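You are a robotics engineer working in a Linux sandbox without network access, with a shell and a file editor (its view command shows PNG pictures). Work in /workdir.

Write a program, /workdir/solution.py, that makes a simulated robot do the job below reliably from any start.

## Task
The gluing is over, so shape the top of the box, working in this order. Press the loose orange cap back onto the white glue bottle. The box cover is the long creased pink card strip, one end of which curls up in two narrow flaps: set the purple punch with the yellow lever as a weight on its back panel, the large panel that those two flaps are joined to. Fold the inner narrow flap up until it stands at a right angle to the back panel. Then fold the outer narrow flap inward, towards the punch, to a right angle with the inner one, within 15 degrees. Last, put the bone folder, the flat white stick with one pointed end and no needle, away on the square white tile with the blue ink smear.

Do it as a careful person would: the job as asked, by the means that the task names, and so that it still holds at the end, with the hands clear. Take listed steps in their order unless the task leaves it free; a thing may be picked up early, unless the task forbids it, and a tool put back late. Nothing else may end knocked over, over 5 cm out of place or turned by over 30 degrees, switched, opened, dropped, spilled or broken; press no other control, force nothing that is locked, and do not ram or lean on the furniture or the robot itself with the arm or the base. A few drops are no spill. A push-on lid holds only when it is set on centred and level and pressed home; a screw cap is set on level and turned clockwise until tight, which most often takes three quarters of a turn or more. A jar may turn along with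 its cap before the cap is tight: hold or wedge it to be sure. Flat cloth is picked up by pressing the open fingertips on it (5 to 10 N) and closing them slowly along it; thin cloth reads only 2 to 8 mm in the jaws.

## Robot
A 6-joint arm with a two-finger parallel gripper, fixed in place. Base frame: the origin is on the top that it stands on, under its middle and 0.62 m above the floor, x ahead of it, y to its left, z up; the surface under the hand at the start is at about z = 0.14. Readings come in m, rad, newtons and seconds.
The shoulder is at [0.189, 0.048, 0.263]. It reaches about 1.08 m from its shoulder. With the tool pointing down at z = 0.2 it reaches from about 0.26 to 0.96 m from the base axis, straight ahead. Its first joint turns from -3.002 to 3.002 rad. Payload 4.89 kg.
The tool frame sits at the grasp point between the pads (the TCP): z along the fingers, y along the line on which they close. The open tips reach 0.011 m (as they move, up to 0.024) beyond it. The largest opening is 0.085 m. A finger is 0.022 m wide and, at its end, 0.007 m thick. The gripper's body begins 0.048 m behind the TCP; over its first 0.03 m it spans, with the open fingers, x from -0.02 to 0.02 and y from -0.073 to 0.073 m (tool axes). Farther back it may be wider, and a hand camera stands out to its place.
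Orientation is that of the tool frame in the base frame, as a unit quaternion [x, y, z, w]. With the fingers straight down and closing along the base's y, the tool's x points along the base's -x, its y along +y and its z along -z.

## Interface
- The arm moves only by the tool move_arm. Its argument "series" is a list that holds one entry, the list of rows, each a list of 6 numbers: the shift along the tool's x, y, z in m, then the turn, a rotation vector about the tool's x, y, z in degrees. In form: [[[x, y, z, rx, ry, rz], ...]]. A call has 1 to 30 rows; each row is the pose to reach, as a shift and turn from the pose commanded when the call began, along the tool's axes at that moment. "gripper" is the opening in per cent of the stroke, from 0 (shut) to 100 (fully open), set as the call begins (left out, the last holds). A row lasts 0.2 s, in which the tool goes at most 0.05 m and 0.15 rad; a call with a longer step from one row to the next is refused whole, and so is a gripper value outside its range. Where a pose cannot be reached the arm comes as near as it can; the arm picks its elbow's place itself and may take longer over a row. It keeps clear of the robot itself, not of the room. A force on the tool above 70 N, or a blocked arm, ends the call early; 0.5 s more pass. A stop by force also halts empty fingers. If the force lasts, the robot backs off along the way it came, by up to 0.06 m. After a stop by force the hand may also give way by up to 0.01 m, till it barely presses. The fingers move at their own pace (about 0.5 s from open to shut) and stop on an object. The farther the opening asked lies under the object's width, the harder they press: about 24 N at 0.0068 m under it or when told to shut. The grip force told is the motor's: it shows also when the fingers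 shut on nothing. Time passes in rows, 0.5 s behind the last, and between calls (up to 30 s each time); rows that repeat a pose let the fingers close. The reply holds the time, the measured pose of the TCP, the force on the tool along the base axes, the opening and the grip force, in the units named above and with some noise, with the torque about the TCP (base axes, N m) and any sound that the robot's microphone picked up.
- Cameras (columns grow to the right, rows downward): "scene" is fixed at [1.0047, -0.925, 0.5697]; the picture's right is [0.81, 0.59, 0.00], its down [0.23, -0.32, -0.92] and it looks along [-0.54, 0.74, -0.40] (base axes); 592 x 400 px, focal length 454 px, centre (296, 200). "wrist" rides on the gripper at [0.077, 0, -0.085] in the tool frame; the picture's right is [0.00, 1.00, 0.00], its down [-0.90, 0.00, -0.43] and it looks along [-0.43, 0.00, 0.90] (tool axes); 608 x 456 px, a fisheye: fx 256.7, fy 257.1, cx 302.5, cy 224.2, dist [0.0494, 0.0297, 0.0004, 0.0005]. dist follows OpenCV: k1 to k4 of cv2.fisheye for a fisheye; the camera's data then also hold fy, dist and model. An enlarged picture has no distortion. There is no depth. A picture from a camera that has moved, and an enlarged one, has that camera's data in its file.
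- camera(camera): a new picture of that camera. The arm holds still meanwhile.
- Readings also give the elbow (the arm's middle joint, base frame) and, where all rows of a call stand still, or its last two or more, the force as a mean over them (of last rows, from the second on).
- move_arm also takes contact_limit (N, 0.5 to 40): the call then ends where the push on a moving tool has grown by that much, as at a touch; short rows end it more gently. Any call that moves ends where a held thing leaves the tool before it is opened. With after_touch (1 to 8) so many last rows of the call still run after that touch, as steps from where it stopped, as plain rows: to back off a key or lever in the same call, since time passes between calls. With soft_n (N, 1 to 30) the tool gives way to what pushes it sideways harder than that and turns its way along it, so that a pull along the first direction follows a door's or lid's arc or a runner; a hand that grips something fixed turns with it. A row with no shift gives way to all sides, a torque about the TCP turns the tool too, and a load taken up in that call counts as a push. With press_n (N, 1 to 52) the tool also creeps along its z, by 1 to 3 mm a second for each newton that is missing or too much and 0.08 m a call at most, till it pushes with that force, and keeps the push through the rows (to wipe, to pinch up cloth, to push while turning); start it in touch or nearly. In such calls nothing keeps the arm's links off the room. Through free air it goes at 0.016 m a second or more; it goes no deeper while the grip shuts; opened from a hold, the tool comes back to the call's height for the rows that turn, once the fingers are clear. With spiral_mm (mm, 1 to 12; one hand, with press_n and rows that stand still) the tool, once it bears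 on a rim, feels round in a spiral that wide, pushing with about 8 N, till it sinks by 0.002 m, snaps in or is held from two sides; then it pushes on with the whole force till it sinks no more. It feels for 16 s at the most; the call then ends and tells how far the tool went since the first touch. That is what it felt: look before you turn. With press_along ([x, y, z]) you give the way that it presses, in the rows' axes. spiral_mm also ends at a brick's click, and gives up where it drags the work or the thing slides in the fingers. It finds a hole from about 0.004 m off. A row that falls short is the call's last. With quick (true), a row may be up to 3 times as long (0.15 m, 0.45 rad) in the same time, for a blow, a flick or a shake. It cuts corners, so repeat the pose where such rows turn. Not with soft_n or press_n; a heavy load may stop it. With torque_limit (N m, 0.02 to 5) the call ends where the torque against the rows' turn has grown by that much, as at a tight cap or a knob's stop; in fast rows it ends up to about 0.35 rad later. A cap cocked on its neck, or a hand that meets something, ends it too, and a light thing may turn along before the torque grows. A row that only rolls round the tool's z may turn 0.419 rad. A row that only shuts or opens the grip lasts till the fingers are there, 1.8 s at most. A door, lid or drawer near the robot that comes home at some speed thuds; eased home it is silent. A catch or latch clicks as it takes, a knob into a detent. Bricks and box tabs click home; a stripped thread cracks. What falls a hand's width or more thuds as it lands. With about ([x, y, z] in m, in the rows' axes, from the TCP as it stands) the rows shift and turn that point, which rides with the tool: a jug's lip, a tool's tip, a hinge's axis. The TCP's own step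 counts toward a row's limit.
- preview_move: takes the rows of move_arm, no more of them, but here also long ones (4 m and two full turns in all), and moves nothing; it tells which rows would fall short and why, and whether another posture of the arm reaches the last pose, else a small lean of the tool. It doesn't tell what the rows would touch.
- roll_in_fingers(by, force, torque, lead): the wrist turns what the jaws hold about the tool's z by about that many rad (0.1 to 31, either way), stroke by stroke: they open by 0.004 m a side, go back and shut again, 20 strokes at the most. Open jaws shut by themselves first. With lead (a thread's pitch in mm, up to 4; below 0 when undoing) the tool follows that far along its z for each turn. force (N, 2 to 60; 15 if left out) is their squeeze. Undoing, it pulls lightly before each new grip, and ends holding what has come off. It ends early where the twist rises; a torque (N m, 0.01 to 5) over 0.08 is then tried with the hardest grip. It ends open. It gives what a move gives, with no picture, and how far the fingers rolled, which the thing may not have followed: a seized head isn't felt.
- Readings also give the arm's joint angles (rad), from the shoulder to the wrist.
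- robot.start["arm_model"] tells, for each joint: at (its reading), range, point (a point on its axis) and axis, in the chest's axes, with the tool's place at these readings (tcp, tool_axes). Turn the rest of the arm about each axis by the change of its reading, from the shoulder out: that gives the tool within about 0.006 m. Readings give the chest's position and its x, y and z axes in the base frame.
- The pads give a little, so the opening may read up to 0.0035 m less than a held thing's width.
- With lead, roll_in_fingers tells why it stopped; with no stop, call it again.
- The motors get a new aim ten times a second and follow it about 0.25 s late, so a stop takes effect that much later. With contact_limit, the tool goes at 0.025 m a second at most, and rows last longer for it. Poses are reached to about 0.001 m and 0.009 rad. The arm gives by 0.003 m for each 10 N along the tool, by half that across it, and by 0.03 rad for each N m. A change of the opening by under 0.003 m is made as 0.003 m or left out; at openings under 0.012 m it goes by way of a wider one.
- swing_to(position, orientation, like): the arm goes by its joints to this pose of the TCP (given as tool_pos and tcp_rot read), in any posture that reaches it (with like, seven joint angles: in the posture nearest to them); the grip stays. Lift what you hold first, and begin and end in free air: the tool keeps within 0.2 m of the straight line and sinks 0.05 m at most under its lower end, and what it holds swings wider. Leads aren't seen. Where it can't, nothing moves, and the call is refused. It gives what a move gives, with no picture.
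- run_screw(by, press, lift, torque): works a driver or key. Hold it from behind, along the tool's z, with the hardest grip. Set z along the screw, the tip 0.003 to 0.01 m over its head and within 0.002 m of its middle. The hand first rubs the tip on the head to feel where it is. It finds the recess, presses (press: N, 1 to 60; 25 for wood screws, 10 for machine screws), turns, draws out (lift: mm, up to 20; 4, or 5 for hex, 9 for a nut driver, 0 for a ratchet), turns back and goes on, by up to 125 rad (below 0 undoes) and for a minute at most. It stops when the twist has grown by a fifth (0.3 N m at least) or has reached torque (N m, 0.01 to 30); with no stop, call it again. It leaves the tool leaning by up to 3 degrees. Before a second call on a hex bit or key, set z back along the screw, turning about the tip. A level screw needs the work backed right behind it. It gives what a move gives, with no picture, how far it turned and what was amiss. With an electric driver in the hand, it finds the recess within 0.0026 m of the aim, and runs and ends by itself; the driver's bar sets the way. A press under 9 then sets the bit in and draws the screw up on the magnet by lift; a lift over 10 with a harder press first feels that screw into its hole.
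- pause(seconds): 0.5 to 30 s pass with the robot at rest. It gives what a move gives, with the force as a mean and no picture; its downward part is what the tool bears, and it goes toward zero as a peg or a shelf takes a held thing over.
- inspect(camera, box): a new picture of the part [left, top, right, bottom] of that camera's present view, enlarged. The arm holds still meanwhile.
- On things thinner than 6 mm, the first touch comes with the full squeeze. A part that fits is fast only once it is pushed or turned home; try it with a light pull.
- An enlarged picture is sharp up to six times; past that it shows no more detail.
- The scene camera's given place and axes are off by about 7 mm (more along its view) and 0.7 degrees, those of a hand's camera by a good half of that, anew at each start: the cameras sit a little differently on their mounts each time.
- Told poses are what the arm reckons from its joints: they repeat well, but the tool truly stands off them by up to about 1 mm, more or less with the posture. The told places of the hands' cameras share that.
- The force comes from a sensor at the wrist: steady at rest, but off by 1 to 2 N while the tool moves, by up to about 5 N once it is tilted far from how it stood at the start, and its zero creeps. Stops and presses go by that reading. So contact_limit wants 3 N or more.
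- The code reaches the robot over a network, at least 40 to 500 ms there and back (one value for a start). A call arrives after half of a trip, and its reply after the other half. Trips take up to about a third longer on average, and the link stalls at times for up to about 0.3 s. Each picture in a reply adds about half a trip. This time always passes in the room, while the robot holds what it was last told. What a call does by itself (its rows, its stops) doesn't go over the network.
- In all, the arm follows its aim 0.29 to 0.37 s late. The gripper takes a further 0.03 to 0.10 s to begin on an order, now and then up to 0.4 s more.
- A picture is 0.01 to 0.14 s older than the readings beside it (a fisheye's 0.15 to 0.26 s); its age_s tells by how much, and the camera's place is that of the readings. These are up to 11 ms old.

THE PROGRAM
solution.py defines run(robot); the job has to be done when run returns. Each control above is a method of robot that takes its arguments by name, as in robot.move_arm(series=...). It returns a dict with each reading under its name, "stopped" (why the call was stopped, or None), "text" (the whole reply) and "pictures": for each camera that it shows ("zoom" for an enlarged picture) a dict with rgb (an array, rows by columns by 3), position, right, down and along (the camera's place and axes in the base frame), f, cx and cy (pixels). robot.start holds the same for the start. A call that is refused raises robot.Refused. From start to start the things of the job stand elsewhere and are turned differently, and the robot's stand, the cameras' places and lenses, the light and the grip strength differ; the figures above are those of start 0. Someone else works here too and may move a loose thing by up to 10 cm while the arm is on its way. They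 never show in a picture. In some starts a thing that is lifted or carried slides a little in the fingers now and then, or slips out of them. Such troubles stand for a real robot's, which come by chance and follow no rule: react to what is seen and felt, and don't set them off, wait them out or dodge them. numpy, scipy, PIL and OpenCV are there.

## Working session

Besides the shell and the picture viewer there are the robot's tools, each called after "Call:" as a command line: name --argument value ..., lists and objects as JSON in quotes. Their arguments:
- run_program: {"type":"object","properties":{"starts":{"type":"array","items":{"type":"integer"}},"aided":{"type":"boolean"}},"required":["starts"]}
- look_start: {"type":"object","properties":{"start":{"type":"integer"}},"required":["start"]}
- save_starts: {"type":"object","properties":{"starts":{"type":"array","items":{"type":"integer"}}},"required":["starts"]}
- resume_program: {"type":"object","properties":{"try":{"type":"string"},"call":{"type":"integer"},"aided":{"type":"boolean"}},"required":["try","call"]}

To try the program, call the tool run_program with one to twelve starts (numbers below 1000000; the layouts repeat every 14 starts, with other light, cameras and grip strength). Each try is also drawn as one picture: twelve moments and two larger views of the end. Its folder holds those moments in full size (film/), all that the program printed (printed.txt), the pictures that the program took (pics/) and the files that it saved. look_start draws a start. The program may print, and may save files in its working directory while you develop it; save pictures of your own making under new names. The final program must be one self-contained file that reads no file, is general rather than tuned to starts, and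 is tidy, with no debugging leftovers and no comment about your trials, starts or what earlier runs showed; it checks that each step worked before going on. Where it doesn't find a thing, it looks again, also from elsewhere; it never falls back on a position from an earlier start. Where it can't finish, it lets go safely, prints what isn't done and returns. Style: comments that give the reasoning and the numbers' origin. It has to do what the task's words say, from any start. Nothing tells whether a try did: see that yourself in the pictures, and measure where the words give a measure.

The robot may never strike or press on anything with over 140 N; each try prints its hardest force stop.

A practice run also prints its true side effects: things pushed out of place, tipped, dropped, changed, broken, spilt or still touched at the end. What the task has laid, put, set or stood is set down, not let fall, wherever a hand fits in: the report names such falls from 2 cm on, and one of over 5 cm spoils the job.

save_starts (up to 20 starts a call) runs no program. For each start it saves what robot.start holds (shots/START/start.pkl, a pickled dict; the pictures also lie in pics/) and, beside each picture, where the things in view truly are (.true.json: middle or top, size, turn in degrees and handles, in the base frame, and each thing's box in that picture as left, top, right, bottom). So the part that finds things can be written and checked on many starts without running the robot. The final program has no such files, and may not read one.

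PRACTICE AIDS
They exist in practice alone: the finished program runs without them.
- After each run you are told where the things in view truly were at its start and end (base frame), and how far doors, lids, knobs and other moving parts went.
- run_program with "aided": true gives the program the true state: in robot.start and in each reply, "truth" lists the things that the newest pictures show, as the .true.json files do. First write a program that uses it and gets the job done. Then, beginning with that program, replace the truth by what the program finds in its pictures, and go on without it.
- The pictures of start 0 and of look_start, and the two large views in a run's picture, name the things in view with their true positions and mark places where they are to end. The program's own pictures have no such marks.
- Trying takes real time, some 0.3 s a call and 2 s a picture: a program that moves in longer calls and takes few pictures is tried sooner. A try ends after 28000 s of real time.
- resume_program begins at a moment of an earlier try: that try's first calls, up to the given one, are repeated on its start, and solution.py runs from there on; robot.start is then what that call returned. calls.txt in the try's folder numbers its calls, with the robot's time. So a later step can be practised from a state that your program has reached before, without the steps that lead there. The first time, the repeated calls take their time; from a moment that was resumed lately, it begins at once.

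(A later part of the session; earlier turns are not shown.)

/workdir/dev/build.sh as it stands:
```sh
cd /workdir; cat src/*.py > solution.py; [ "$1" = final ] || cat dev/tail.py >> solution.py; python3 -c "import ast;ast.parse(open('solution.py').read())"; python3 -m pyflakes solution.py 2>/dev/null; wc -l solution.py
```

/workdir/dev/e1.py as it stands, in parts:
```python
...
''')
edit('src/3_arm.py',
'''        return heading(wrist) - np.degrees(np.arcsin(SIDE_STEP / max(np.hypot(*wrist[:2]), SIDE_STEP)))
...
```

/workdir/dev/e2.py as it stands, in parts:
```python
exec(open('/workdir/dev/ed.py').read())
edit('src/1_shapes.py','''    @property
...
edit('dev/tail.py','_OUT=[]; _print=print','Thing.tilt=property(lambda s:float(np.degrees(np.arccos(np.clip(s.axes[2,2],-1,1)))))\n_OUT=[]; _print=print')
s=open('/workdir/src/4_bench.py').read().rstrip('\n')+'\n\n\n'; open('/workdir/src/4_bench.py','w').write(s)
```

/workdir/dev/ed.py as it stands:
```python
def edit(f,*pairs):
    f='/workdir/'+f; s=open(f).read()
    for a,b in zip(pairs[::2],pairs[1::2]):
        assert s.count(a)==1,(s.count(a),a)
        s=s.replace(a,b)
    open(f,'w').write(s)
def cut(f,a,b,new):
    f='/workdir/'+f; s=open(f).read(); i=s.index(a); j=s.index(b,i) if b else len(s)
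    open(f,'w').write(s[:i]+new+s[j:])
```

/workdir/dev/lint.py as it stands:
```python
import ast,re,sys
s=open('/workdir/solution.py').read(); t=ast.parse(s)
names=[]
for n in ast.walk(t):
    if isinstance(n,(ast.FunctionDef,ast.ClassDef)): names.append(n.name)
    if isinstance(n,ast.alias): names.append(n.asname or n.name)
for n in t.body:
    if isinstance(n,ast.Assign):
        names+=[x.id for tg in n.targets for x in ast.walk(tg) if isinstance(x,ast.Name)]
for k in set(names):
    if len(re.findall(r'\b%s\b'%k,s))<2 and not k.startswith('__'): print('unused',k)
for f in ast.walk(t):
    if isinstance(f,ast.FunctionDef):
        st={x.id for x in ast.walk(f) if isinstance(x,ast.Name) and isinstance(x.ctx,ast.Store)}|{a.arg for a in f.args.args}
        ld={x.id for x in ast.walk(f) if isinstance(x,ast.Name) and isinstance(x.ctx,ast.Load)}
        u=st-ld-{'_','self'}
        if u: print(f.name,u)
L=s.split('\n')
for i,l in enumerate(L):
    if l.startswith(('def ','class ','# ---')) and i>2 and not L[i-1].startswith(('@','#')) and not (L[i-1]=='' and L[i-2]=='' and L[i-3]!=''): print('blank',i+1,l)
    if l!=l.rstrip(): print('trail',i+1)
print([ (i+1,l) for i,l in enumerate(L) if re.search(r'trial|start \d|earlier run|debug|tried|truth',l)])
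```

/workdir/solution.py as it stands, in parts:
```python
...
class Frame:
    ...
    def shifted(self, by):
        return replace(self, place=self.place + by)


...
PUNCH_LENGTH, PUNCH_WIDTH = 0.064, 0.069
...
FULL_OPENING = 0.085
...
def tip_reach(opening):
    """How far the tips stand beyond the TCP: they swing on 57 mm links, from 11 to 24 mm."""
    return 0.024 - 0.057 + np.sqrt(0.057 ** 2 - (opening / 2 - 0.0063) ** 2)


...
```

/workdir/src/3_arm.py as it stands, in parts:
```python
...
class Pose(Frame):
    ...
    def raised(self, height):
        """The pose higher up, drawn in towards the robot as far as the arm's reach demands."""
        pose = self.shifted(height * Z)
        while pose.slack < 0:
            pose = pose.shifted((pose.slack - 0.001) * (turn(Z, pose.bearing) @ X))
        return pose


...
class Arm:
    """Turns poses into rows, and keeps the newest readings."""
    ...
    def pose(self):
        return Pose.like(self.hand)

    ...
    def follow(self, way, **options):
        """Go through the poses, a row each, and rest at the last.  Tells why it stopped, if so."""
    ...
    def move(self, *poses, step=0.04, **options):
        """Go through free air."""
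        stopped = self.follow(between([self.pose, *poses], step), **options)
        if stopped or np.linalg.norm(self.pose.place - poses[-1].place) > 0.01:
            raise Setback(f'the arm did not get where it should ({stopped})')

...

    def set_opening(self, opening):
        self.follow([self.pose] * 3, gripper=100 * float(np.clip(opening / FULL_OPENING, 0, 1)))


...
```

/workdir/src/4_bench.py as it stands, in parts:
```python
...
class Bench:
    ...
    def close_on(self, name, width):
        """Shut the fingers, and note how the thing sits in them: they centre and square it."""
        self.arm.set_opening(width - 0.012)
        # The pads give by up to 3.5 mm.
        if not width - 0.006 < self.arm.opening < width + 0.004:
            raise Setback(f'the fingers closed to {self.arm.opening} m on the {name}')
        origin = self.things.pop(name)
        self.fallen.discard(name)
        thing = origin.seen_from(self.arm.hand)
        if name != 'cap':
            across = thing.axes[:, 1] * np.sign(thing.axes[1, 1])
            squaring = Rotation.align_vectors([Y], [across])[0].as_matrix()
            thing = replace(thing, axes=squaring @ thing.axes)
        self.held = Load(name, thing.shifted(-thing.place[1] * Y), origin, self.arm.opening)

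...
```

Call:
resume_program --try "runs/019_start32" --call 55 --aided true

```text
start 32: the program ran to its end; ended at 189 s after 30 calls; force stops 0; side effects: none; picture: runs/021_start32/film.png
truly, at the start (base frame, m): glue bottle middle [0.685, -0.231, 0.206], turned -59.0 degrees; corner punch middle [0.679, -0.332, 0.155], turned 127.0 degrees; box cover back panel top [0.65, -0.47, 0.141], turned 90.0 degrees; box top flap middle [0.588, -0.47, 0.147], turned to 21.9 degrees (shut 90.0, open 0.0); flowered closing flap middle [0.569, -0.47, 0.166], turned to 57.0 degrees (shut 90.0, open 0.0); bone folder middle [0.549, -0.467, 0.143], turned -120.0 degrees; ink mixing tile middle [0.562, -0.1, 0.144], turned 76.0 degrees; ink blending tool middle [0.49, 0.055, 0.172], turned 0.0 degrees; rubber stamp middle [0.415, 0.055, 0.167], turned -6.0 degrees; ink pad middle [0.51, 0.145, 0.146], turned 0.0 degrees; ink pad middle [0.375, 0.145, 0.146], turned 0.0 degrees; rubber stamp middle [0.345, 0.055, 0.167], turned 4.0 degrees; plywood coaster blank middle [0.565, 0.055, 0.142], turned -4.0 degrees; red ink pad lid middle [0.51, 0.217, 0.142], turned to 180.0 degrees (shut 0.0, open 180.0); blue ink pad lid middle [0.375, 0.217, 0.142], turned to 180.0 degrees (shut 0.0, open 180.0); greeting card front middle [0.369, -0.065, 0.161], turned to 32.0 degrees (shut 0.0, open 180.0)
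truly, at the end (base frame, m): glue bottle middle [0.685, -0.231, 0.206], turned -59.0 degrees; corner punch middle [0.676, -0.335, 0.155], turned 127.0 degrees; box cover back panel top [0.65, -0.47, 0.141], turned 90.0 degrees; box top flap middle [0.588, -0.47, 0.147], turned to 21.9 degrees (shut 90.0, open 0.0); flowered closing flap middle [0.569, -0.47, 0.166], turned to 57.0 degrees (shut 90.0, open 0.0); bone folder middle [0.549, -0.467, 0.143], turned -120.0 degrees; ink mixing tile middle [0.562, -0.1, 0.144], turned 76.0 degrees; corner punch lever middle [0.655, -0.352, 0.174], turned to -0.0 degrees (shut 0.0, open 30.0); glue bottle cap middle [0.685, -0.231, 0.262], turned -1.0 degrees; box cover middle [0.65, -0.47, 0.14], turned 90.0 degrees; box bottom flap middle [0.713, -0.47, 0.142], turned to 5.4 degrees (shut 90.0, open 0.0); box front flap middle [0.775, -0.47, 0.157], turned to 12.0 degrees (shut 90.0, open 0.0); gift card blank middle [0.547, -0.196, 0.14], turned 4.0 degrees; paper scrap middle [0.788, -0.141, 0.141], its own corners [[0.782, -0.15, 0.143], [0.796, -0.148, 0.141], [0.794, -0.132, 0.142], [0.78, -0.134, 0.141]], 100% lying open; wet wipe pack middle [0.722, -0.102, 0.15]; gift card blank middle [0.479, -0.2, 0.14], turned 1.0 degrees
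truly, parts that move: box top flap turns from 90 (shut) to 0 (open) degrees: 21.9 at the start, 21.9 to 21.9 on the way, 21.9 at the end; flowered closing flap turns from 90 (shut) to 0 (open) degrees: 57 at the start, 57 to 57 on the way, 57 at the end; red ink pad lid turns from 0 (shut) to 180 (open) degrees: 180 at the start, 180 to 180 on the way, 180 at the end; blue ink pad lid turns from 0 (shut) to 180 (open) degrees: 180 at the start, 180 to 180 on the way, 180 at the end; greeting card front turns from 0 (shut) to 180 (open) degrees: 32 at the start, 32 to 32 on the way, 32 at the end; corner punch lever turns from 0 (shut) to 30 (open) degrees: -0 at the start, -0 to -0 on the way, -0 at the end; box bottom flap turns from 90 (shut) to 0 (open) degrees: 5.4 at the start, 5.4 to 5.4 on the way, 5.4 at the end; box front flap turns from 90 (shut) to 0 (open) degrees: 12 at the start, 12 to 12 on the way, 12 at the end
32, 0.155], 0, 129.0)]
  closed 150.3 [0.6793, -0.3323, 0.1639] [-180.0, 0.1, 42.5] [-1.3, 0.7, 6.4] [0.18, -0.13, 0.06] 0.0664 35.6  [([0.679, -0.333, 0.155], 0, 129.0)]
  pause 151.9 [0.6793, -0.3322, 0.1639] [-179.9, 0.2, 42.5] [-1.4, -0.2, 4.8] [-0.1, -0.18, -0.04] 0.0664 34.8  [([0.679, -0.333, 0.155], 0, 129.0)]
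open 155.5 [0.6792, -0.3322, 0.1609] [-179.9, 0.2, 37.0] [-0.2, -0.4, 0.1] [0.07, -0.04, 0.02] 0.0851 0.0  [([0.673, -0.326, 0.155], 0, 130.0)]
  closed 157.1 [0.6796, -0.3322, 0.1636] [-179.6, 0.1, 37.0] [-1.1, -0.4, 6.1] [0.27, 0.12, 0.04] 0.0669 36.0  [([0.678, -0.333, 0.156], 1, 128.0)]
  pause 158.7 [0.6796, -0.3324, 0.1636] [-179.6, 0.1, 37.0] [0.6, -0.1, 5.2] [0.08, 0.21, 0.01] 0.0669 36.5  [([0.678, -0.333, 0.156], 1, 128.0)]
open 162.3 [0.6795, -0.3322, 0.1606] [-179.7, 0.2, 44.7] [-0.1, -0.1, 0.3] [0.04, -0.04, 0.0] 0.0847 0.0  [([0.678, -0.333, 0.155], 0, 128.0)]
  closed 163.9 [0.6797, -0.3326, 0.164] [-179.9, 0.5, 44.7] [1.1, 0.6, 7.4] [0.11, 0.3, 0.0] 0.0671 40.3  [([0.679, -0.334, 0.155], 0, 129.0)]
  pause 165.5 [0.6798, -0.3327, 0.164] [180.0, 0.5, 44.7] [-1.5, -1.7, 7.8] [0.26, 0.06, 0.04] 0.0671 40.5  [([0.679, -0.334, 0.155], 0, 129.0)]
open 169.3 [0.6787, -0.3322, 0.1616] [179.8, -0.2, 34.8] [0.0, -0.1, 0.1] [0.05, 0.0, 0.0] 0.0851 0.1  [([0.673, -0.328, 0.155], 0, 130.0)]
  closed 170.9 [0.6787, -0.3318, 0.1643] [-179.9, -0.1, 34.9] [-0.1, -1.0, 7.3] [0.11, 0.23, 0.02] 0.0656 37.9  [([0.676, -0.334, 0.155], 0, 126.0)]
  pause 172.5 [0.6786, -0.3318, 0.1643] [-179.9, -0.1, 34.8] [-0.3, -1.8, 5.9] [0.19, 0.01, 0.01] 0.0656 38.0  [([0.675, -0.334, 0.155], 0, 126.0)]
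open 176.1 [0.679, -0.3325, 0.162] [179.9, -0.2, 39.7] [-0.2, 0.0, 0.1] [0.02, -0.04, 0.02] 0.0851 0.0  [([0.675, -0.334, 0.155], 0, 126.0)]
  closed 177.6 [0.6794, -0.3326, 0.1637] [-179.8, -0.2, 39.6] [-0.3, 0.1, 5.2] [0.11, 0.29, -0.01] 0.0664 34.6  [([0.676, -0.335, 0.155], 0, 126.0)]
  pause 179.2 [0.6794, -0.3326, 0.1637] [-179.8, -0.1, 39.6] [0.1, 0.9, 5.1] [-0.02, 0.2, 0.02] 0.0664 34.4  [([0.676, -0.335, 0.155], 0, 126.0)]
open 182.8 [0.6791, -0.3323, 0.1609] [179.8, 0.1, 41.7] [0.0, -0.1, 0.0] [0.02, -0.01, 0.01] 0.0851 0.0  [([0.676, -0.335, 0.155], 0, 126.0)]
  closed 184.4 [0.6797, -0.3329, 0.1642] [-179.8, -0.1, 41.6] [0.5, -0.8, 5.5] [0.02, 0.18, 0.01] 0.0669 35.8  [([0.676, -0.335, 0.155], 0, 127.0)]
  pause 186.0 [0.6796, -0.3328, 0.1642] [-179.8, -0.1, 41.6] [-1.7, 1.1, 7.5] [-0.12, -0.21, 0.0] 0.0669 35.8  [([0.676, -0.335, 0.155], 0, 127.0)]
```

```bash
cd /workdir && head -8 runs/021_start32/printed.txt | cut -c1-260; grep -h "close_on punch" runs/01[5-9]*/out.txt | awk '{print $6,$8,$9}' | sort | uniq -c | sort -k4 | awk '{printf "%s %s %s; ", $2,$3,$4}'; echo; grep -h "glance moved.*punch" runs/019*/out.txt | tail -40 | cut -c1-80 | paste - - - ; grep -l "70 N" runs/*/out.txt
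```

```text
start 140.0 [0.6792, -0.3322, 0.1613] [179.9, 0.0, 39.7] [0.2, 0.0, 0.3] [0.02, 0.03, 0.01] 0.0851 0.1  [([0.679, -0.332, 0.155], 0, 127.0)]
near 141.6 [0.6792, -0.3322, 0.1612] [179.9, 0.0, 39.7] [0.3, -0.1, 0.1] [0.04, 0.06, 0.01] 0.0733 0.1  [([0.679, -0.332, 0.155], 0, 127.0)]
closed rising 143.4 [0.6793, -0.3319, 0.1647] [-179.7, -0.1, 39.7] [-0.1, 0.1, -0.7] [0.0, -0.02, 0.01] 0.0675 40.6  [([0.679, -0.332, 0.157], 1, 128.0)]
pause 144.5 [0.6793, -0.3319, 0.1642] [-179.7, -0.1, 39.7] [-0.1, -0.1, -0.6] [0.03, -0.02, 0.01] 0.0675 40.5  [([0.679, -0.332, 0.157], 1, 128.0)]
pause 145.6 [0.6793, -0.3319, 0.1643] [-179.7, -0.1, 39.7] [-0.2, 0.2, -0.6] [-0.01, -0.03, 0.01] 0.0675 41.0  [([0.679, -0.332, 0.157], 1, 128.0)]
open 148.8 [0.6794, -0.3318, 0.1615] [179.9, 0.0, 42.5] [-0.4, 0.0, -0.2] [0.01, -0.06, 0.0] 0.0851 0.1  [([0.679, -0.332, 0.155], 0, 129.0)]
  closed 150.3 [0.6793, -0.3323, 0.1639] [-180.0, 0.1, 42.5] [-1.3, 0.7, 6.4] [0.18, -0.13, 0.06] 0.0664 35.6  [([0.679, -0.333, 0.155], 0, 129.0)]
  pause 151.9 [0.6793, -0.3322, 0.1639] [-179.9, 0.2, 42.5] [-1.4, -0.2, 4.8] [-0.1, -0.18, -0.04] 0.0664 34.8  [([0.679, -0.333, 0.155], 0, 129.0)]
0.1635] p0 w0.0670; 0.1629] p0 w0.0671; 0.1634] p-0 w0.0671; 0.1637] p-0 w0.0672; 0.1639] p-0 w0.0672; 0.165] p0 w0.0672; 0.1626] p-0 w0.0675; 0.1633] p-0 w0.0675; 0.1632] p-0 w0.0676; 0.1637] p-0 w0.0676; 0.1646] p-0 w0.0676; 0.1596] p-0 w0.0683; 0.161] p-0 w0.0683; 0.1596] p0 w0.0684; 0.1599] p-15 w0.0684; 0.1602] p30 w0.0684; 0.1606] p-0 w0.0684; 0.1606] p0 w0.0684; 0.1608] p-15 w0.0684; 0.1611] p-15 w0.0684; 0.1613] p-0 w0.0684; 0.16] p-0 w0.0684; 0.16] p0 w0.0684; 0.1598] p0 w0.0685; 0.161] p-0 w0.0685; 0.161] p0 w0.0685; 0.1621] p-0 w0.0685; 0.16] p30 w0.0685; 0.1612] p-0 w0.0686; 0.1595] p-0 w0.0687; 0.1601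] p-0 w0.0687; 0.1606] p-0 w0.0687; 0.1612] p0 w0.0687; 0.1592] p0 w0.0688; 0.1594] p0 w0.0688; 0.1598] p0 w0.0688; 0.1599] p-0 w0.0688; 0.1603] p0 w0.0688; 0.1607] p-0 w0.0688; 0.1609] p0 w0.0688; 0.1612] p0 w0.0688; 0.16] p0 w0.0688; 0.1602] p-0 w0.0689; 0.1615] p-0 w0.0689; 0.161] p-0 w0.0689; 0.1599] p0 w0.0692; 
 40 glance moved [] punch(-0.4 0.4 -0.7 y2) 	 42 glance moved [] punch(0.1 0.4 -0.7 y1) 	 53 glance moved [] punch(0.3 -0.8 -0.7 y0) 
 51 glance moved [] punch(-0.4 -0.8 -0.4 y2) 	 53 glance moved [] punch(0.1 0.0 -0.4 y3) 	 85 glance moved [] punch(0.6 -0.9 -0.4 y0) 
 87 glance moved [] punch(1.3 -0.8 -0.4 y-1) 	 98 glance moved [] punch(1.9 -0.8 -0.4 y1) 	 39 glance moved [] punch(0.6 -0.0 -0.6 y0) 
 41 glance moved [] punch(1.3 -0.8 -0.6 y0) 	 52 glance moved [] punch(0.4 0.5 -0.6 y-1) 	 51 glance moved [] punch(0.9 -1.0 0.2 y1) 
 53 glance moved [] punch(0.9 -1.2 0.2 y0) 	 81 glance moved [] punch(0.9 -0.1 -0.6 y1 tilt 1/0) 	 83 glance moved [] punch(1.9 -0.4 -0.6 y0 tilt 1/0) 
 94 glance moved [] punch(0.5 -1.3 0.2 y1) 	 51 glance moved [] punch(0.7 1.3 -0.8 y1) 	 53 glance moved [] punch(2.1 1.3 -0.8 y2) 
 65 glance moved [] punch(2.1 0.5 -0.8 y0) 	 40 glance moved [] punch(-0.2 1.0 -0.8 y1) 	 42 glance moved [] punch(2.2 0.9 -0.8 y1) 
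 54 glance moved [] punch(0.5 2.6 -0.8 y-1) 	 40 glance moved [] punch(1.0 0.6 -0.4 y-1) 	 42 glance moved [] punch(1.4 0.7 -0.4 y0) 
 53 glance moved [] punch(0.7 -0.0 -0.4 y-1) 	 49 glance moved [] punch(0.7 0.8 0.1 y-1) 	 51 glance moved [] punch(0.6 0.8 0.1 y1) 
 79 glance moved [] punch(1.5 0.6 -0.3 y1 tilt 2/0) 	 81 glance moved [] punch(2.0 0.2 -0.3 y1 tilt 2/0) 	 92 glance moved [] punch(2.2 1.1 0.1 y0) 
 48 glance moved [] punch(-0.5 0.1 -0.2 y-0) 	 50 glance moved [] punch(-0.1 -1.3 -0.2 y0) 	 61 glance moved [] punch(0.4 -0.3 -0.2 y-1) 
 40 glance moved [] punch(-0.6 0.3 -1.4 y1) 	 42 glance moved [] punch(-0.7 -0.1 -1.4 y1) 	 54 glance moved [] punch(1.2 -0.2 -1.4 y1) 
runs/019_start32/out.txt
```

```bash
cd /workdir && cat > dev/e3.py <<'EOF'
exec(open('/workdir/dev/ed.py').read())
edit('src/3_arm.py','''    def set_opening(self, opening):
        self.follow([self.pose] * 3, gripper=100 * float(np.clip(opening / FULL_OPENING, 0, 1)))
''','''    def set_opening(self, opening, rise=0.0):
        share = float(np.clip(opening / FULL_OPENING, 0, 1))
        self.follow([self.pose.shifted(rise * Z)] * 3, gripper=100 * share)
''')
edit('src/4_bench.py','''        self.arm.set_opening(width - 0.012)
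        # The pads give''','''        # Squeezing a wide thing, the tips advance and would press it onto the table.
        self.arm.set_opening(width - 0.012, rise=tip_reach(width - 0.012) - tip_reach(width))
        # The pads give''')
EOF
python3 dev/e3.py; sh dev/build.sh; cat >> solution.py <<'EOF'

def run(robot):
    def show(t,r): _print(t,np.round(r['tool_pos'][2],4),r['ft_force'],r['gripper_width'],r['gripper_force'],(r['stopped'] or '')[:50],[(t['centre'],t.get('tilt'),t.get('yaw')) for t in r.get('truth',[]) if t['name']=='corner punch'])
    arm=Arm(robot); p0=arm.pose; w=PUNCH_WIDTH
    for k in range(6):
        arm.set_opening(w-0.012,rise=tip_reach(w-0.012)-tip_reach(w)); show('closed',arm.readings)
        arm.readings=robot.pause(seconds=1); show('  pause',arm.readings)
        arm.set_opening(0.085); arm.follow([replace(p0,yaw=p0.yaw+(3,-3,5,-5,0,2)[k])]*3)
    arm.move(arm.pose.raised(0.06))
EOF
```

```text
1625 solution.py
```

Call:
resume_program --try "runs/019_start32" --call 55 --aided true

```text
start 32: the program crashed; ended at 166 s after 16 calls; force stops 0; side effects: corner punch is still touched; picture: runs/022_start32/film.png
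truly, at the start (base frame, m): glue bottle middle [0.685, -0.231, 0.206], turned -59.0 degrees; corner punch middle [0.679, -0.332, 0.155], turned 127.0 degrees; box cover back panel top [0.65, -0.47, 0.141], turned 90.0 degrees; box top flap middle [0.588, -0.47, 0.147], turned to 21.9 degrees (shut 90.0, open 0.0); flowered closing flap middle [0.569, -0.47, 0.166], turned to 57.0 degrees (shut 90.0, open 0.0); bone folder middle [0.549, -0.467, 0.143], turned -120.0 degrees; ink mixing tile middle [0.562, -0.1, 0.144], turned 76.0 degrees; ink blending tool middle [0.49, 0.055, 0.172], turned 0.0 degrees; rubber stamp middle [0.415, 0.055, 0.167], turned -6.0 degrees; ink pad middle [0.51, 0.145, 0.146], turned 0.0 degrees; ink pad middle [0.375, 0.145, 0.146], turned 0.0 degrees; rubber stamp middle [0.345, 0.055, 0.167], turned 4.0 degrees; plywood coaster blank middle [0.565, 0.055, 0.142], turned -4.0 degrees; red ink pad lid middle [0.51, 0.217, 0.142], turned to 180.0 degrees (shut 0.0, open 180.0); blue ink pad lid middle [0.375, 0.217, 0.142], turned to 180.0 degrees (shut 0.0, open 180.0); greeting card front middle [0.369, -0.065, 0.161], turned to 32.0 degrees (shut 0.0, open 180.0)
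truly, at the end (base frame, m): glue bottle middle [0.685, -0.231, 0.206], turned -59.0 degrees; corner punch middle [0.672, -0.327, 0.158], turned 129.0 degrees; box cover back panel top [0.65, -0.47, 0.141], turned 90.0 degrees; box top flap middle [0.588, -0.47, 0.147], turned to 21.9 degrees (shut 90.0, open 0.0); flowered closing flap middle [0.569, -0.47, 0.166], turned to 57.0 degrees (shut 90.0, open 0.0); bone folder middle [0.549, -0.467, 0.143], turned -120.0 degrees; ink mixing tile middle [0.562, -0.1, 0.144], turned 76.0 degrees; corner punch lever middle [0.652, -0.345, 0.177], turned to -0.0 degrees (shut 0.0, open 30.0); box cover middle [0.65, -0.47, 0.14], turned 90.0 degrees; box bottom flap middle [0.713, -0.47, 0.142], turned to 5.4 degrees (shut 90.0, open 0.0); box front flap middle [0.775, -0.47, 0.157], turned to 12.0 degrees (shut 90.0, open 0.0); gift card blank middle [0.547, -0.196, 0.14], turned 4.0 degrees; paper scrap middle [0.788, -0.141, 0.141], its own corners [[0.782, -0.15, 0.143], [0.796, -0.148, 0.141], [0.794, -0.132, 0.142], [0.78, -0.134, 0.141]], 100% lying open; wet wipe pack middle [0.722, -0.102, 0.15]; gift card blank middle [0.479, -0.2, 0.14], turned 1.0 degrees; cork piercing mat middle [0.41, -0.335, 0.143], turned 2.0 degrees
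truly, parts that move: box top flap turns from 90 (shut) to 0 (open) degrees: 21.9 at the start, 21.9 to 21.9 on the way, 21.9 at the end; flowered closing flap turns from 90 (shut) to 0 (open) degrees: 57 at the start, 57 to 57 on the way, 57 at the end; red ink pad lid turns from 0 (shut) to 180 (open) degrees: 180 at the start, 180 to 180 on the way, 180 at the end; blue ink pad lid turns from 0 (shut) to 180 (open) degrees: 180 at the start, 180 to 180 on the way, 180 at the end; greeting card front turns from 0 (shut) to 180 (open) degrees: 32 at the start, 32 to 32 on the way, 32 at the end; corner punch lever turns from 0 (shut) to 30 (open) degrees: -0 at the start, -0 to -0 on the way, -0 at the end; box bottom flap turns from 90 (shut) to 0 (open) degrees: 5.4 at the start, 5.4 to 5.4 on the way, 5.4 at the end; box front flap turns from 90 (shut) to 0 (open) degrees: 12 at the start, 12 to 12 on the way, 12 at the end
closed 0.1641 [0.0, 0.1, 0.8] 0.0656 41.9  [([0.679, -0.332, 0.155], 0, 128.0)]
  pause 0.1642 [0.1, -0.2, 0.4] 0.0656 42.1  [([0.679, -0.332, 0.155], 0, 128.0)]
closed 0.1643 [-0.3, -0.4, 0.2] 0.066 42.6  [([0.68, -0.332, 0.155], 0, 131.0)]
  pause 0.1643 [-0.6, 0.1, 0.0] 0.066 41.8  [([0.68, -0.332, 0.155], 0, 131.0)]
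closed 0.1642 [0.1, -0.8, 0.3] 0.0656 41.7  [([0.679, -0.333, 0.155], 0, 128.0)]
  pause 0.1642 [-0.1, -0.8, 0.4] 0.0656 41.3  [([0.679, -0.333, 0.155], 0, 128.0)]
closed 0.164 [-0.3, 0.0, 1.0] 0.0675 39.1  [([0.679, -0.333, 0.155], 0, 128.0)]
  pause 0.164 [-0.2, 0.2, -0.4] 0.0675 39.7  [([0.679, -0.333, 0.155], 0, 128.0)]
Traceback (most recent call last):
  File "solution.py", line 1633, in run
    arm.set_opening(0.085); arm.follow([replace(p0,yaw=p0.yaw+(3,-3,5,-5,0,2)[k])]*3)
                            ~~~~~~~~~~^^^^^^^^^^^^^^^^^^^^^^^^^^^^^^^^^^^^^^^^^^^^^^^
  File "solution.py", line 727, in follow
    self.readings = self.robot.move_arm(series=[rows], **options)
                    ~~~~~~~~~~~~~~~~~~~^^^^^^^^^^^^^^^^^^^^^^^^^^
Refused: row 1 steps farther than a row can; nothing moved
```

```bash
cd /workdir && grep -h SLIDE runs/*/out.txt | awk '{print $4}' | sort | uniq -c; grep -H TRUTH runs/01[5-9]*/out.txt | grep -v "bone folder\|corner punch" | cut -c1-170 | head -20; echo; grep -H TRUTH runs/01[79]*/out.txt | cut -c6-130; echo; grep -h "heard: snap" -B3 runs/019*/out.txt | grep -c feel; cat runs/019_start38/out.txt | cut -c1-150 | sed -n '48,200p'
```

```text
      3 cap
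     36 folder
     27 punch

017_start16/out.txt:   TRUTH 50 128.7 corner punch now [0.601, -0.294, 0.155] by [-0.03  -0.061  0.   ] tilt 0
017_start19/out.txt:   TRUTH 49 120.2 corner punch now [0.594, -0.365, 0.155] by [-0.054  0.005  0.   ] tilt 0
017_start24/out.txt:   TRUTH 103 238.1 bone folder now [0.815, -0.547, 0.143] by [-0.027  0.029  0.   ] tilt 0
017_start26/out.txt:   TRUTH 104 240.7 bone folder now [0.779, -0.594, 0.143] by [0.054 0.021 0.   ] tilt 0
017_start26/out.txt:   TRUTH 135 312.1 bone folder now [0.757, -0.576, 0.143] by [-0.022  0.018  0.   ] tilt 0
019_start31/out.txt:   TRUTH 90 227.8 bone folder now [0.837, -0.584, 0.143] by [0.053 0.024 0.   ] tilt 0
019_start31/out.txt:   TRUTH 92 231.4 bone folder now [0.861, -0.573, 0.143] by [0.015 0.007 0.   ] tilt 0
019_start38/out.txt:   TRUTH 133 321.8 bone folder now [0.815, -0.547, 0.143] by [-0.027  0.029  0.   ] tilt 0
019_start38/out.txt:   TRUTH 170 420.6 bone folder now [0.455, -0.459, 0.143] by [-0.044 -0.004  0.   ] tilt 0
019_start38/out.txt:   TRUTH 171 None bone folder now [0.426, -0.461, 0.143] by [-0.029 -0.002  0.   ] tilt 0
019_start38/out.txt:   TRUTH 172 424.2 bone folder now [0.406, -0.462, 0.143] by [-0.02  -0.001  0.   ] tilt 0

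10
140 glance moved [] folder(1.3 1.7 0.4 y-0) 
142 feel True above far by 6.5 
144 close_on folder [0.7928, -0.5556, 0.1674] y24 p-12 w0.0195  
   STOP 146 stopped in row 27: the held thing left the tool; the commanded pose is now the measured one
   SLIDE 146 355.1 folder [ -8.8 -30.4  42.6   0. ] [0.4791, -0.4065, 0.2072]
146 carry [0.4791, -0.4065, 0.2072] y-31 p-12 [5s]
put the bone folder on the tile: the arm did not get where it should (stopped in row 27: the held thing left the tool; the commanded pose is now the m
160 survey bottle(0.9 1.4 -0.1 y-0) card(1.0 1.4 -0.1 y0 87.8/88.7 87.0/88.6) tile(0.5 1.5 -0.4 y-0) punch(1.1 1.1 0.1 y0) folder(-0.2 1.9 0.7 y0 tilt
166 measure_flaps card(1.1 1.6 -0.1 y0 88.6/88.7 86.3/88.6) 
169 glance moved [] folder(1.1 1.4 0.7 y0 tilt 2/0) 
   TRUTH 170 420.6 bone folder now [0.455, -0.459, 0.143] by [-0.044 -0.004  0.   ] tilt 0
   TRUTH 171 None bone folder now [0.426, -0.461, 0.143] by [-0.029 -0.002  0.   ] tilt 0
171 glance moved ['folder'] folder(51.6 5.3 0.4 y-0) 
put the bone folder on the tile: planning anew, as the folder moved
   TRUTH 172 424.2 bone folder now [0.406, -0.462, 0.143] by [-0.02  -0.001  0.   ] tilt 0
177 measure_flaps card(1.0 1.6 -0.1 y0 88.4/88.7 86.4/88.6) 
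180 glance moved ['folder'] folder(2.4 0.8 0.4 y-1) 
put the bone folder on the tile: planning anew, as the folder moved
185 measure_flaps card(1.0 1.7 -0.1 y0 88.4/88.7 87.1/88.6) 
188 glance moved [] folder(1.9 1.0 0.4 y-0) 
190 glance moved [] folder(1.6 1.0 0.4 y-0) 
192 feel True above far by 6.1 
194 close_on folder [0.4027, -0.4592, 0.1649] y-20 p-0 w0.0195  
   STOP 196 stopped in row 9: the held thing left the tool; the commanded pose is now the measured one
   SLIDE 196 473.2 folder [ -6.1 -17.4  37.    4. ] [0.4642, -0.4121, 0.2057]
196 carry [0.4642, -0.4121, 0.2057] y-69 p-0 
put the bone folder on the tile: the arm did not get where it should (stopped in row 9: the held thing left the tool; the commanded pose is now the me
210 survey bottle(1.0 1.4 -0.1 y-0) card(1.0 1.6 -0.1 y0 88.0/88.7 87.1/88.6) tile(0.6 1.6 -0.4 y-0) punch(1.1 1.3 0.1 y-0) folder(-0.3 2.1 -0.5 y1 ti
216 measure_flaps card(1.2 1.6 -0.1 y0 88.3/88.7 87.3/88.6) 
219 glance moved [] folder(0.8 1.2 -0.5 y0 tilt 3/4) 
221 glance moved [] folder(1.0 1.0 -0.5 y-0 tilt 3/4) 
223 feel True above far by 3.0 
225 close_on folder [0.4484, -0.4238, 0.1645] y-48 p-0 w0.0195  
228 carry [0.4878, -0.0892, 0.2017] y-149 p-3 
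229 glance moved [] tile(0.6 1.6 -0.4 y-0) 
230 feel True above far by 11.6 
234 glance moved [] tile(0.4 1.2 -0.4 y-0) folder(0.9 1.5 0.4 y-0) 
240 measure_flaps card(1.3 1.7 -0.1 y0 88.5/88.7 87.2/88.6) 
All steps are done.
```

View /workdir/runs/019_start38/film.png

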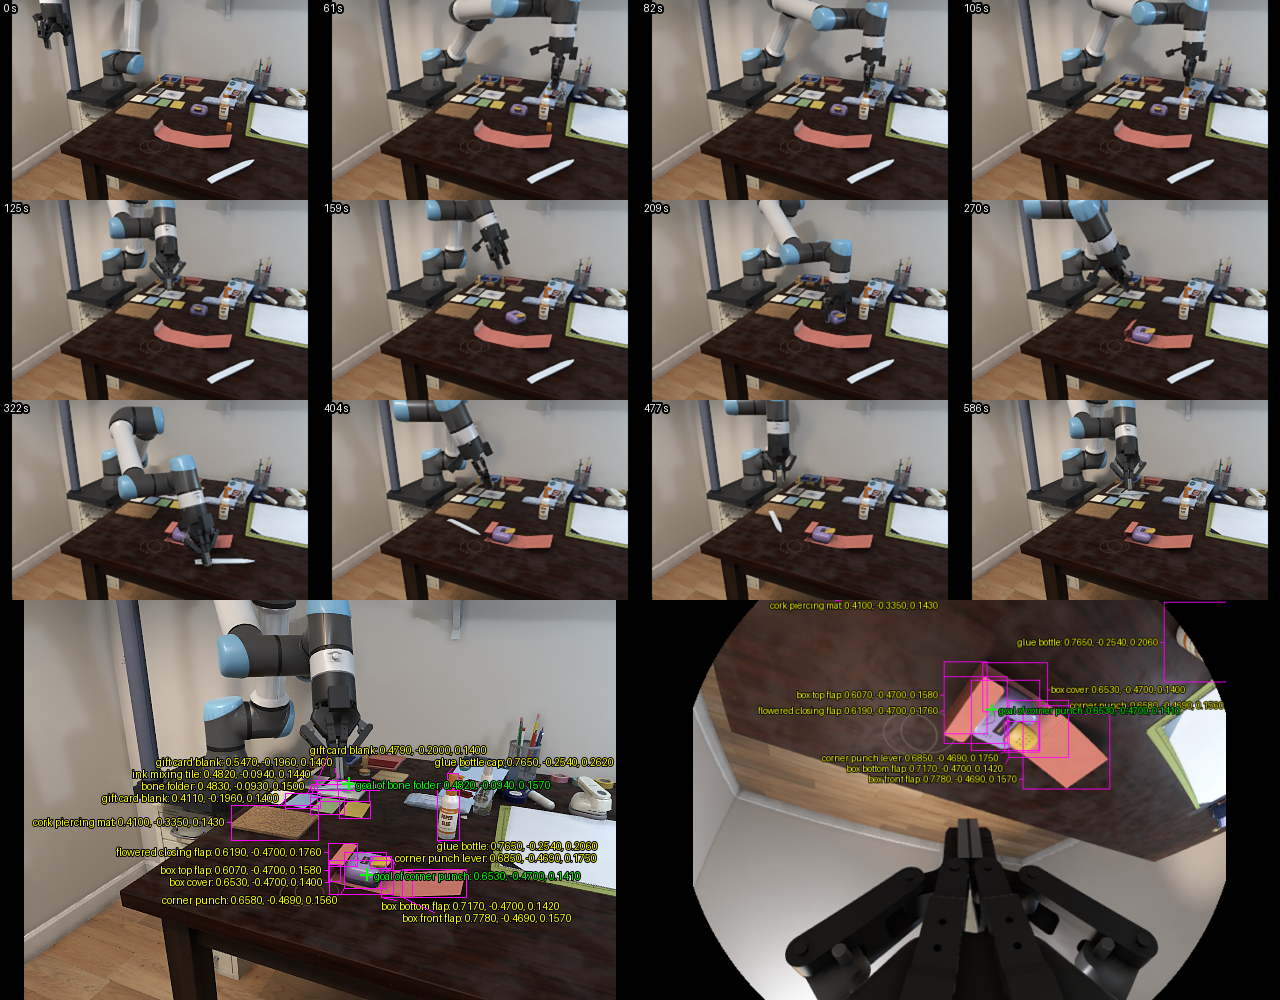

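```bash
cd /workdir && grep -H -A3 "SLIDE.* cap " runs/*/out.txt | cut -c6-170; sh dev/build.sh final; python3 dev/lint.py; awk 'length>100' solution.py | wc -l; tail -c 300 solution.py
```

```text
010_start5/out.txt:   SLIDE 30 82.7 cap [ 1.8  0.5 -9.5  0. ] [0.6708, -0.2356, 0.2703]
010_start5/out.txt-set the cap on the glue bottle: the arm did not get where it should (None)
010_start5/out.txt- 46 survey bottle(-0.9 -0.6 -0.9 y-0) punch(-0.8 -0.9 -0.7 y1) card(0.7 -0.5 -0.9 y-0 23.0/21.9 50.6/57.0) tile(-0.9 -1.1 -1.2 y1) folder(-0.6 -0.
010_start5/out.txt- 52 measure_flaps card(-1.0 -0.3 -0.9 y0 20.2/21.9 59.7/57.0) 

010_start7/out.txt:   SLIDE 30 82.5 cap [  1.3  -0.2 -10.8   0. ] [0.8081, -0.2223, 0.2696]
010_start7/out.txt- 34 glance moved [] bottle(-0.1 -0.5 -0.4 y-0) 
010_start7/out.txt- 39 measure_flaps card(-0.4 0.3 -0.4 y-0 22.1/21.9 55.8/57.0) 
010_start7/out.txt- 42 glance moved [] punch(0.4 -0.0 -0.2 y-0) 

016_start18/out.txt:   SLIDE 27 73.8 cap [ 0.1 -0.6 -2.3  0. ] [0.6865, -0.2323, 0.2804]
016_start18/out.txt- 27 feel True above far by 6.5 
016_start18/out.txt-    29 heard: snap 79.5
016_start18/out.txt- 34 glance moved [] bottle(0.6 -0.8 0.0 y-0) 
1558 solution.py
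unused run
[]
0
le:
            print(f'{steps[due][0]}: {trouble}')
            lost = True
        attempts[due] += 1
    try:
        job.let_go()
    except (Setback, robot.Refused) as trouble:
        print(f'while letting go: {trouble}')
    print('Not done: ' + '; '.join(text for text, _, _ in steps[due:]))
```

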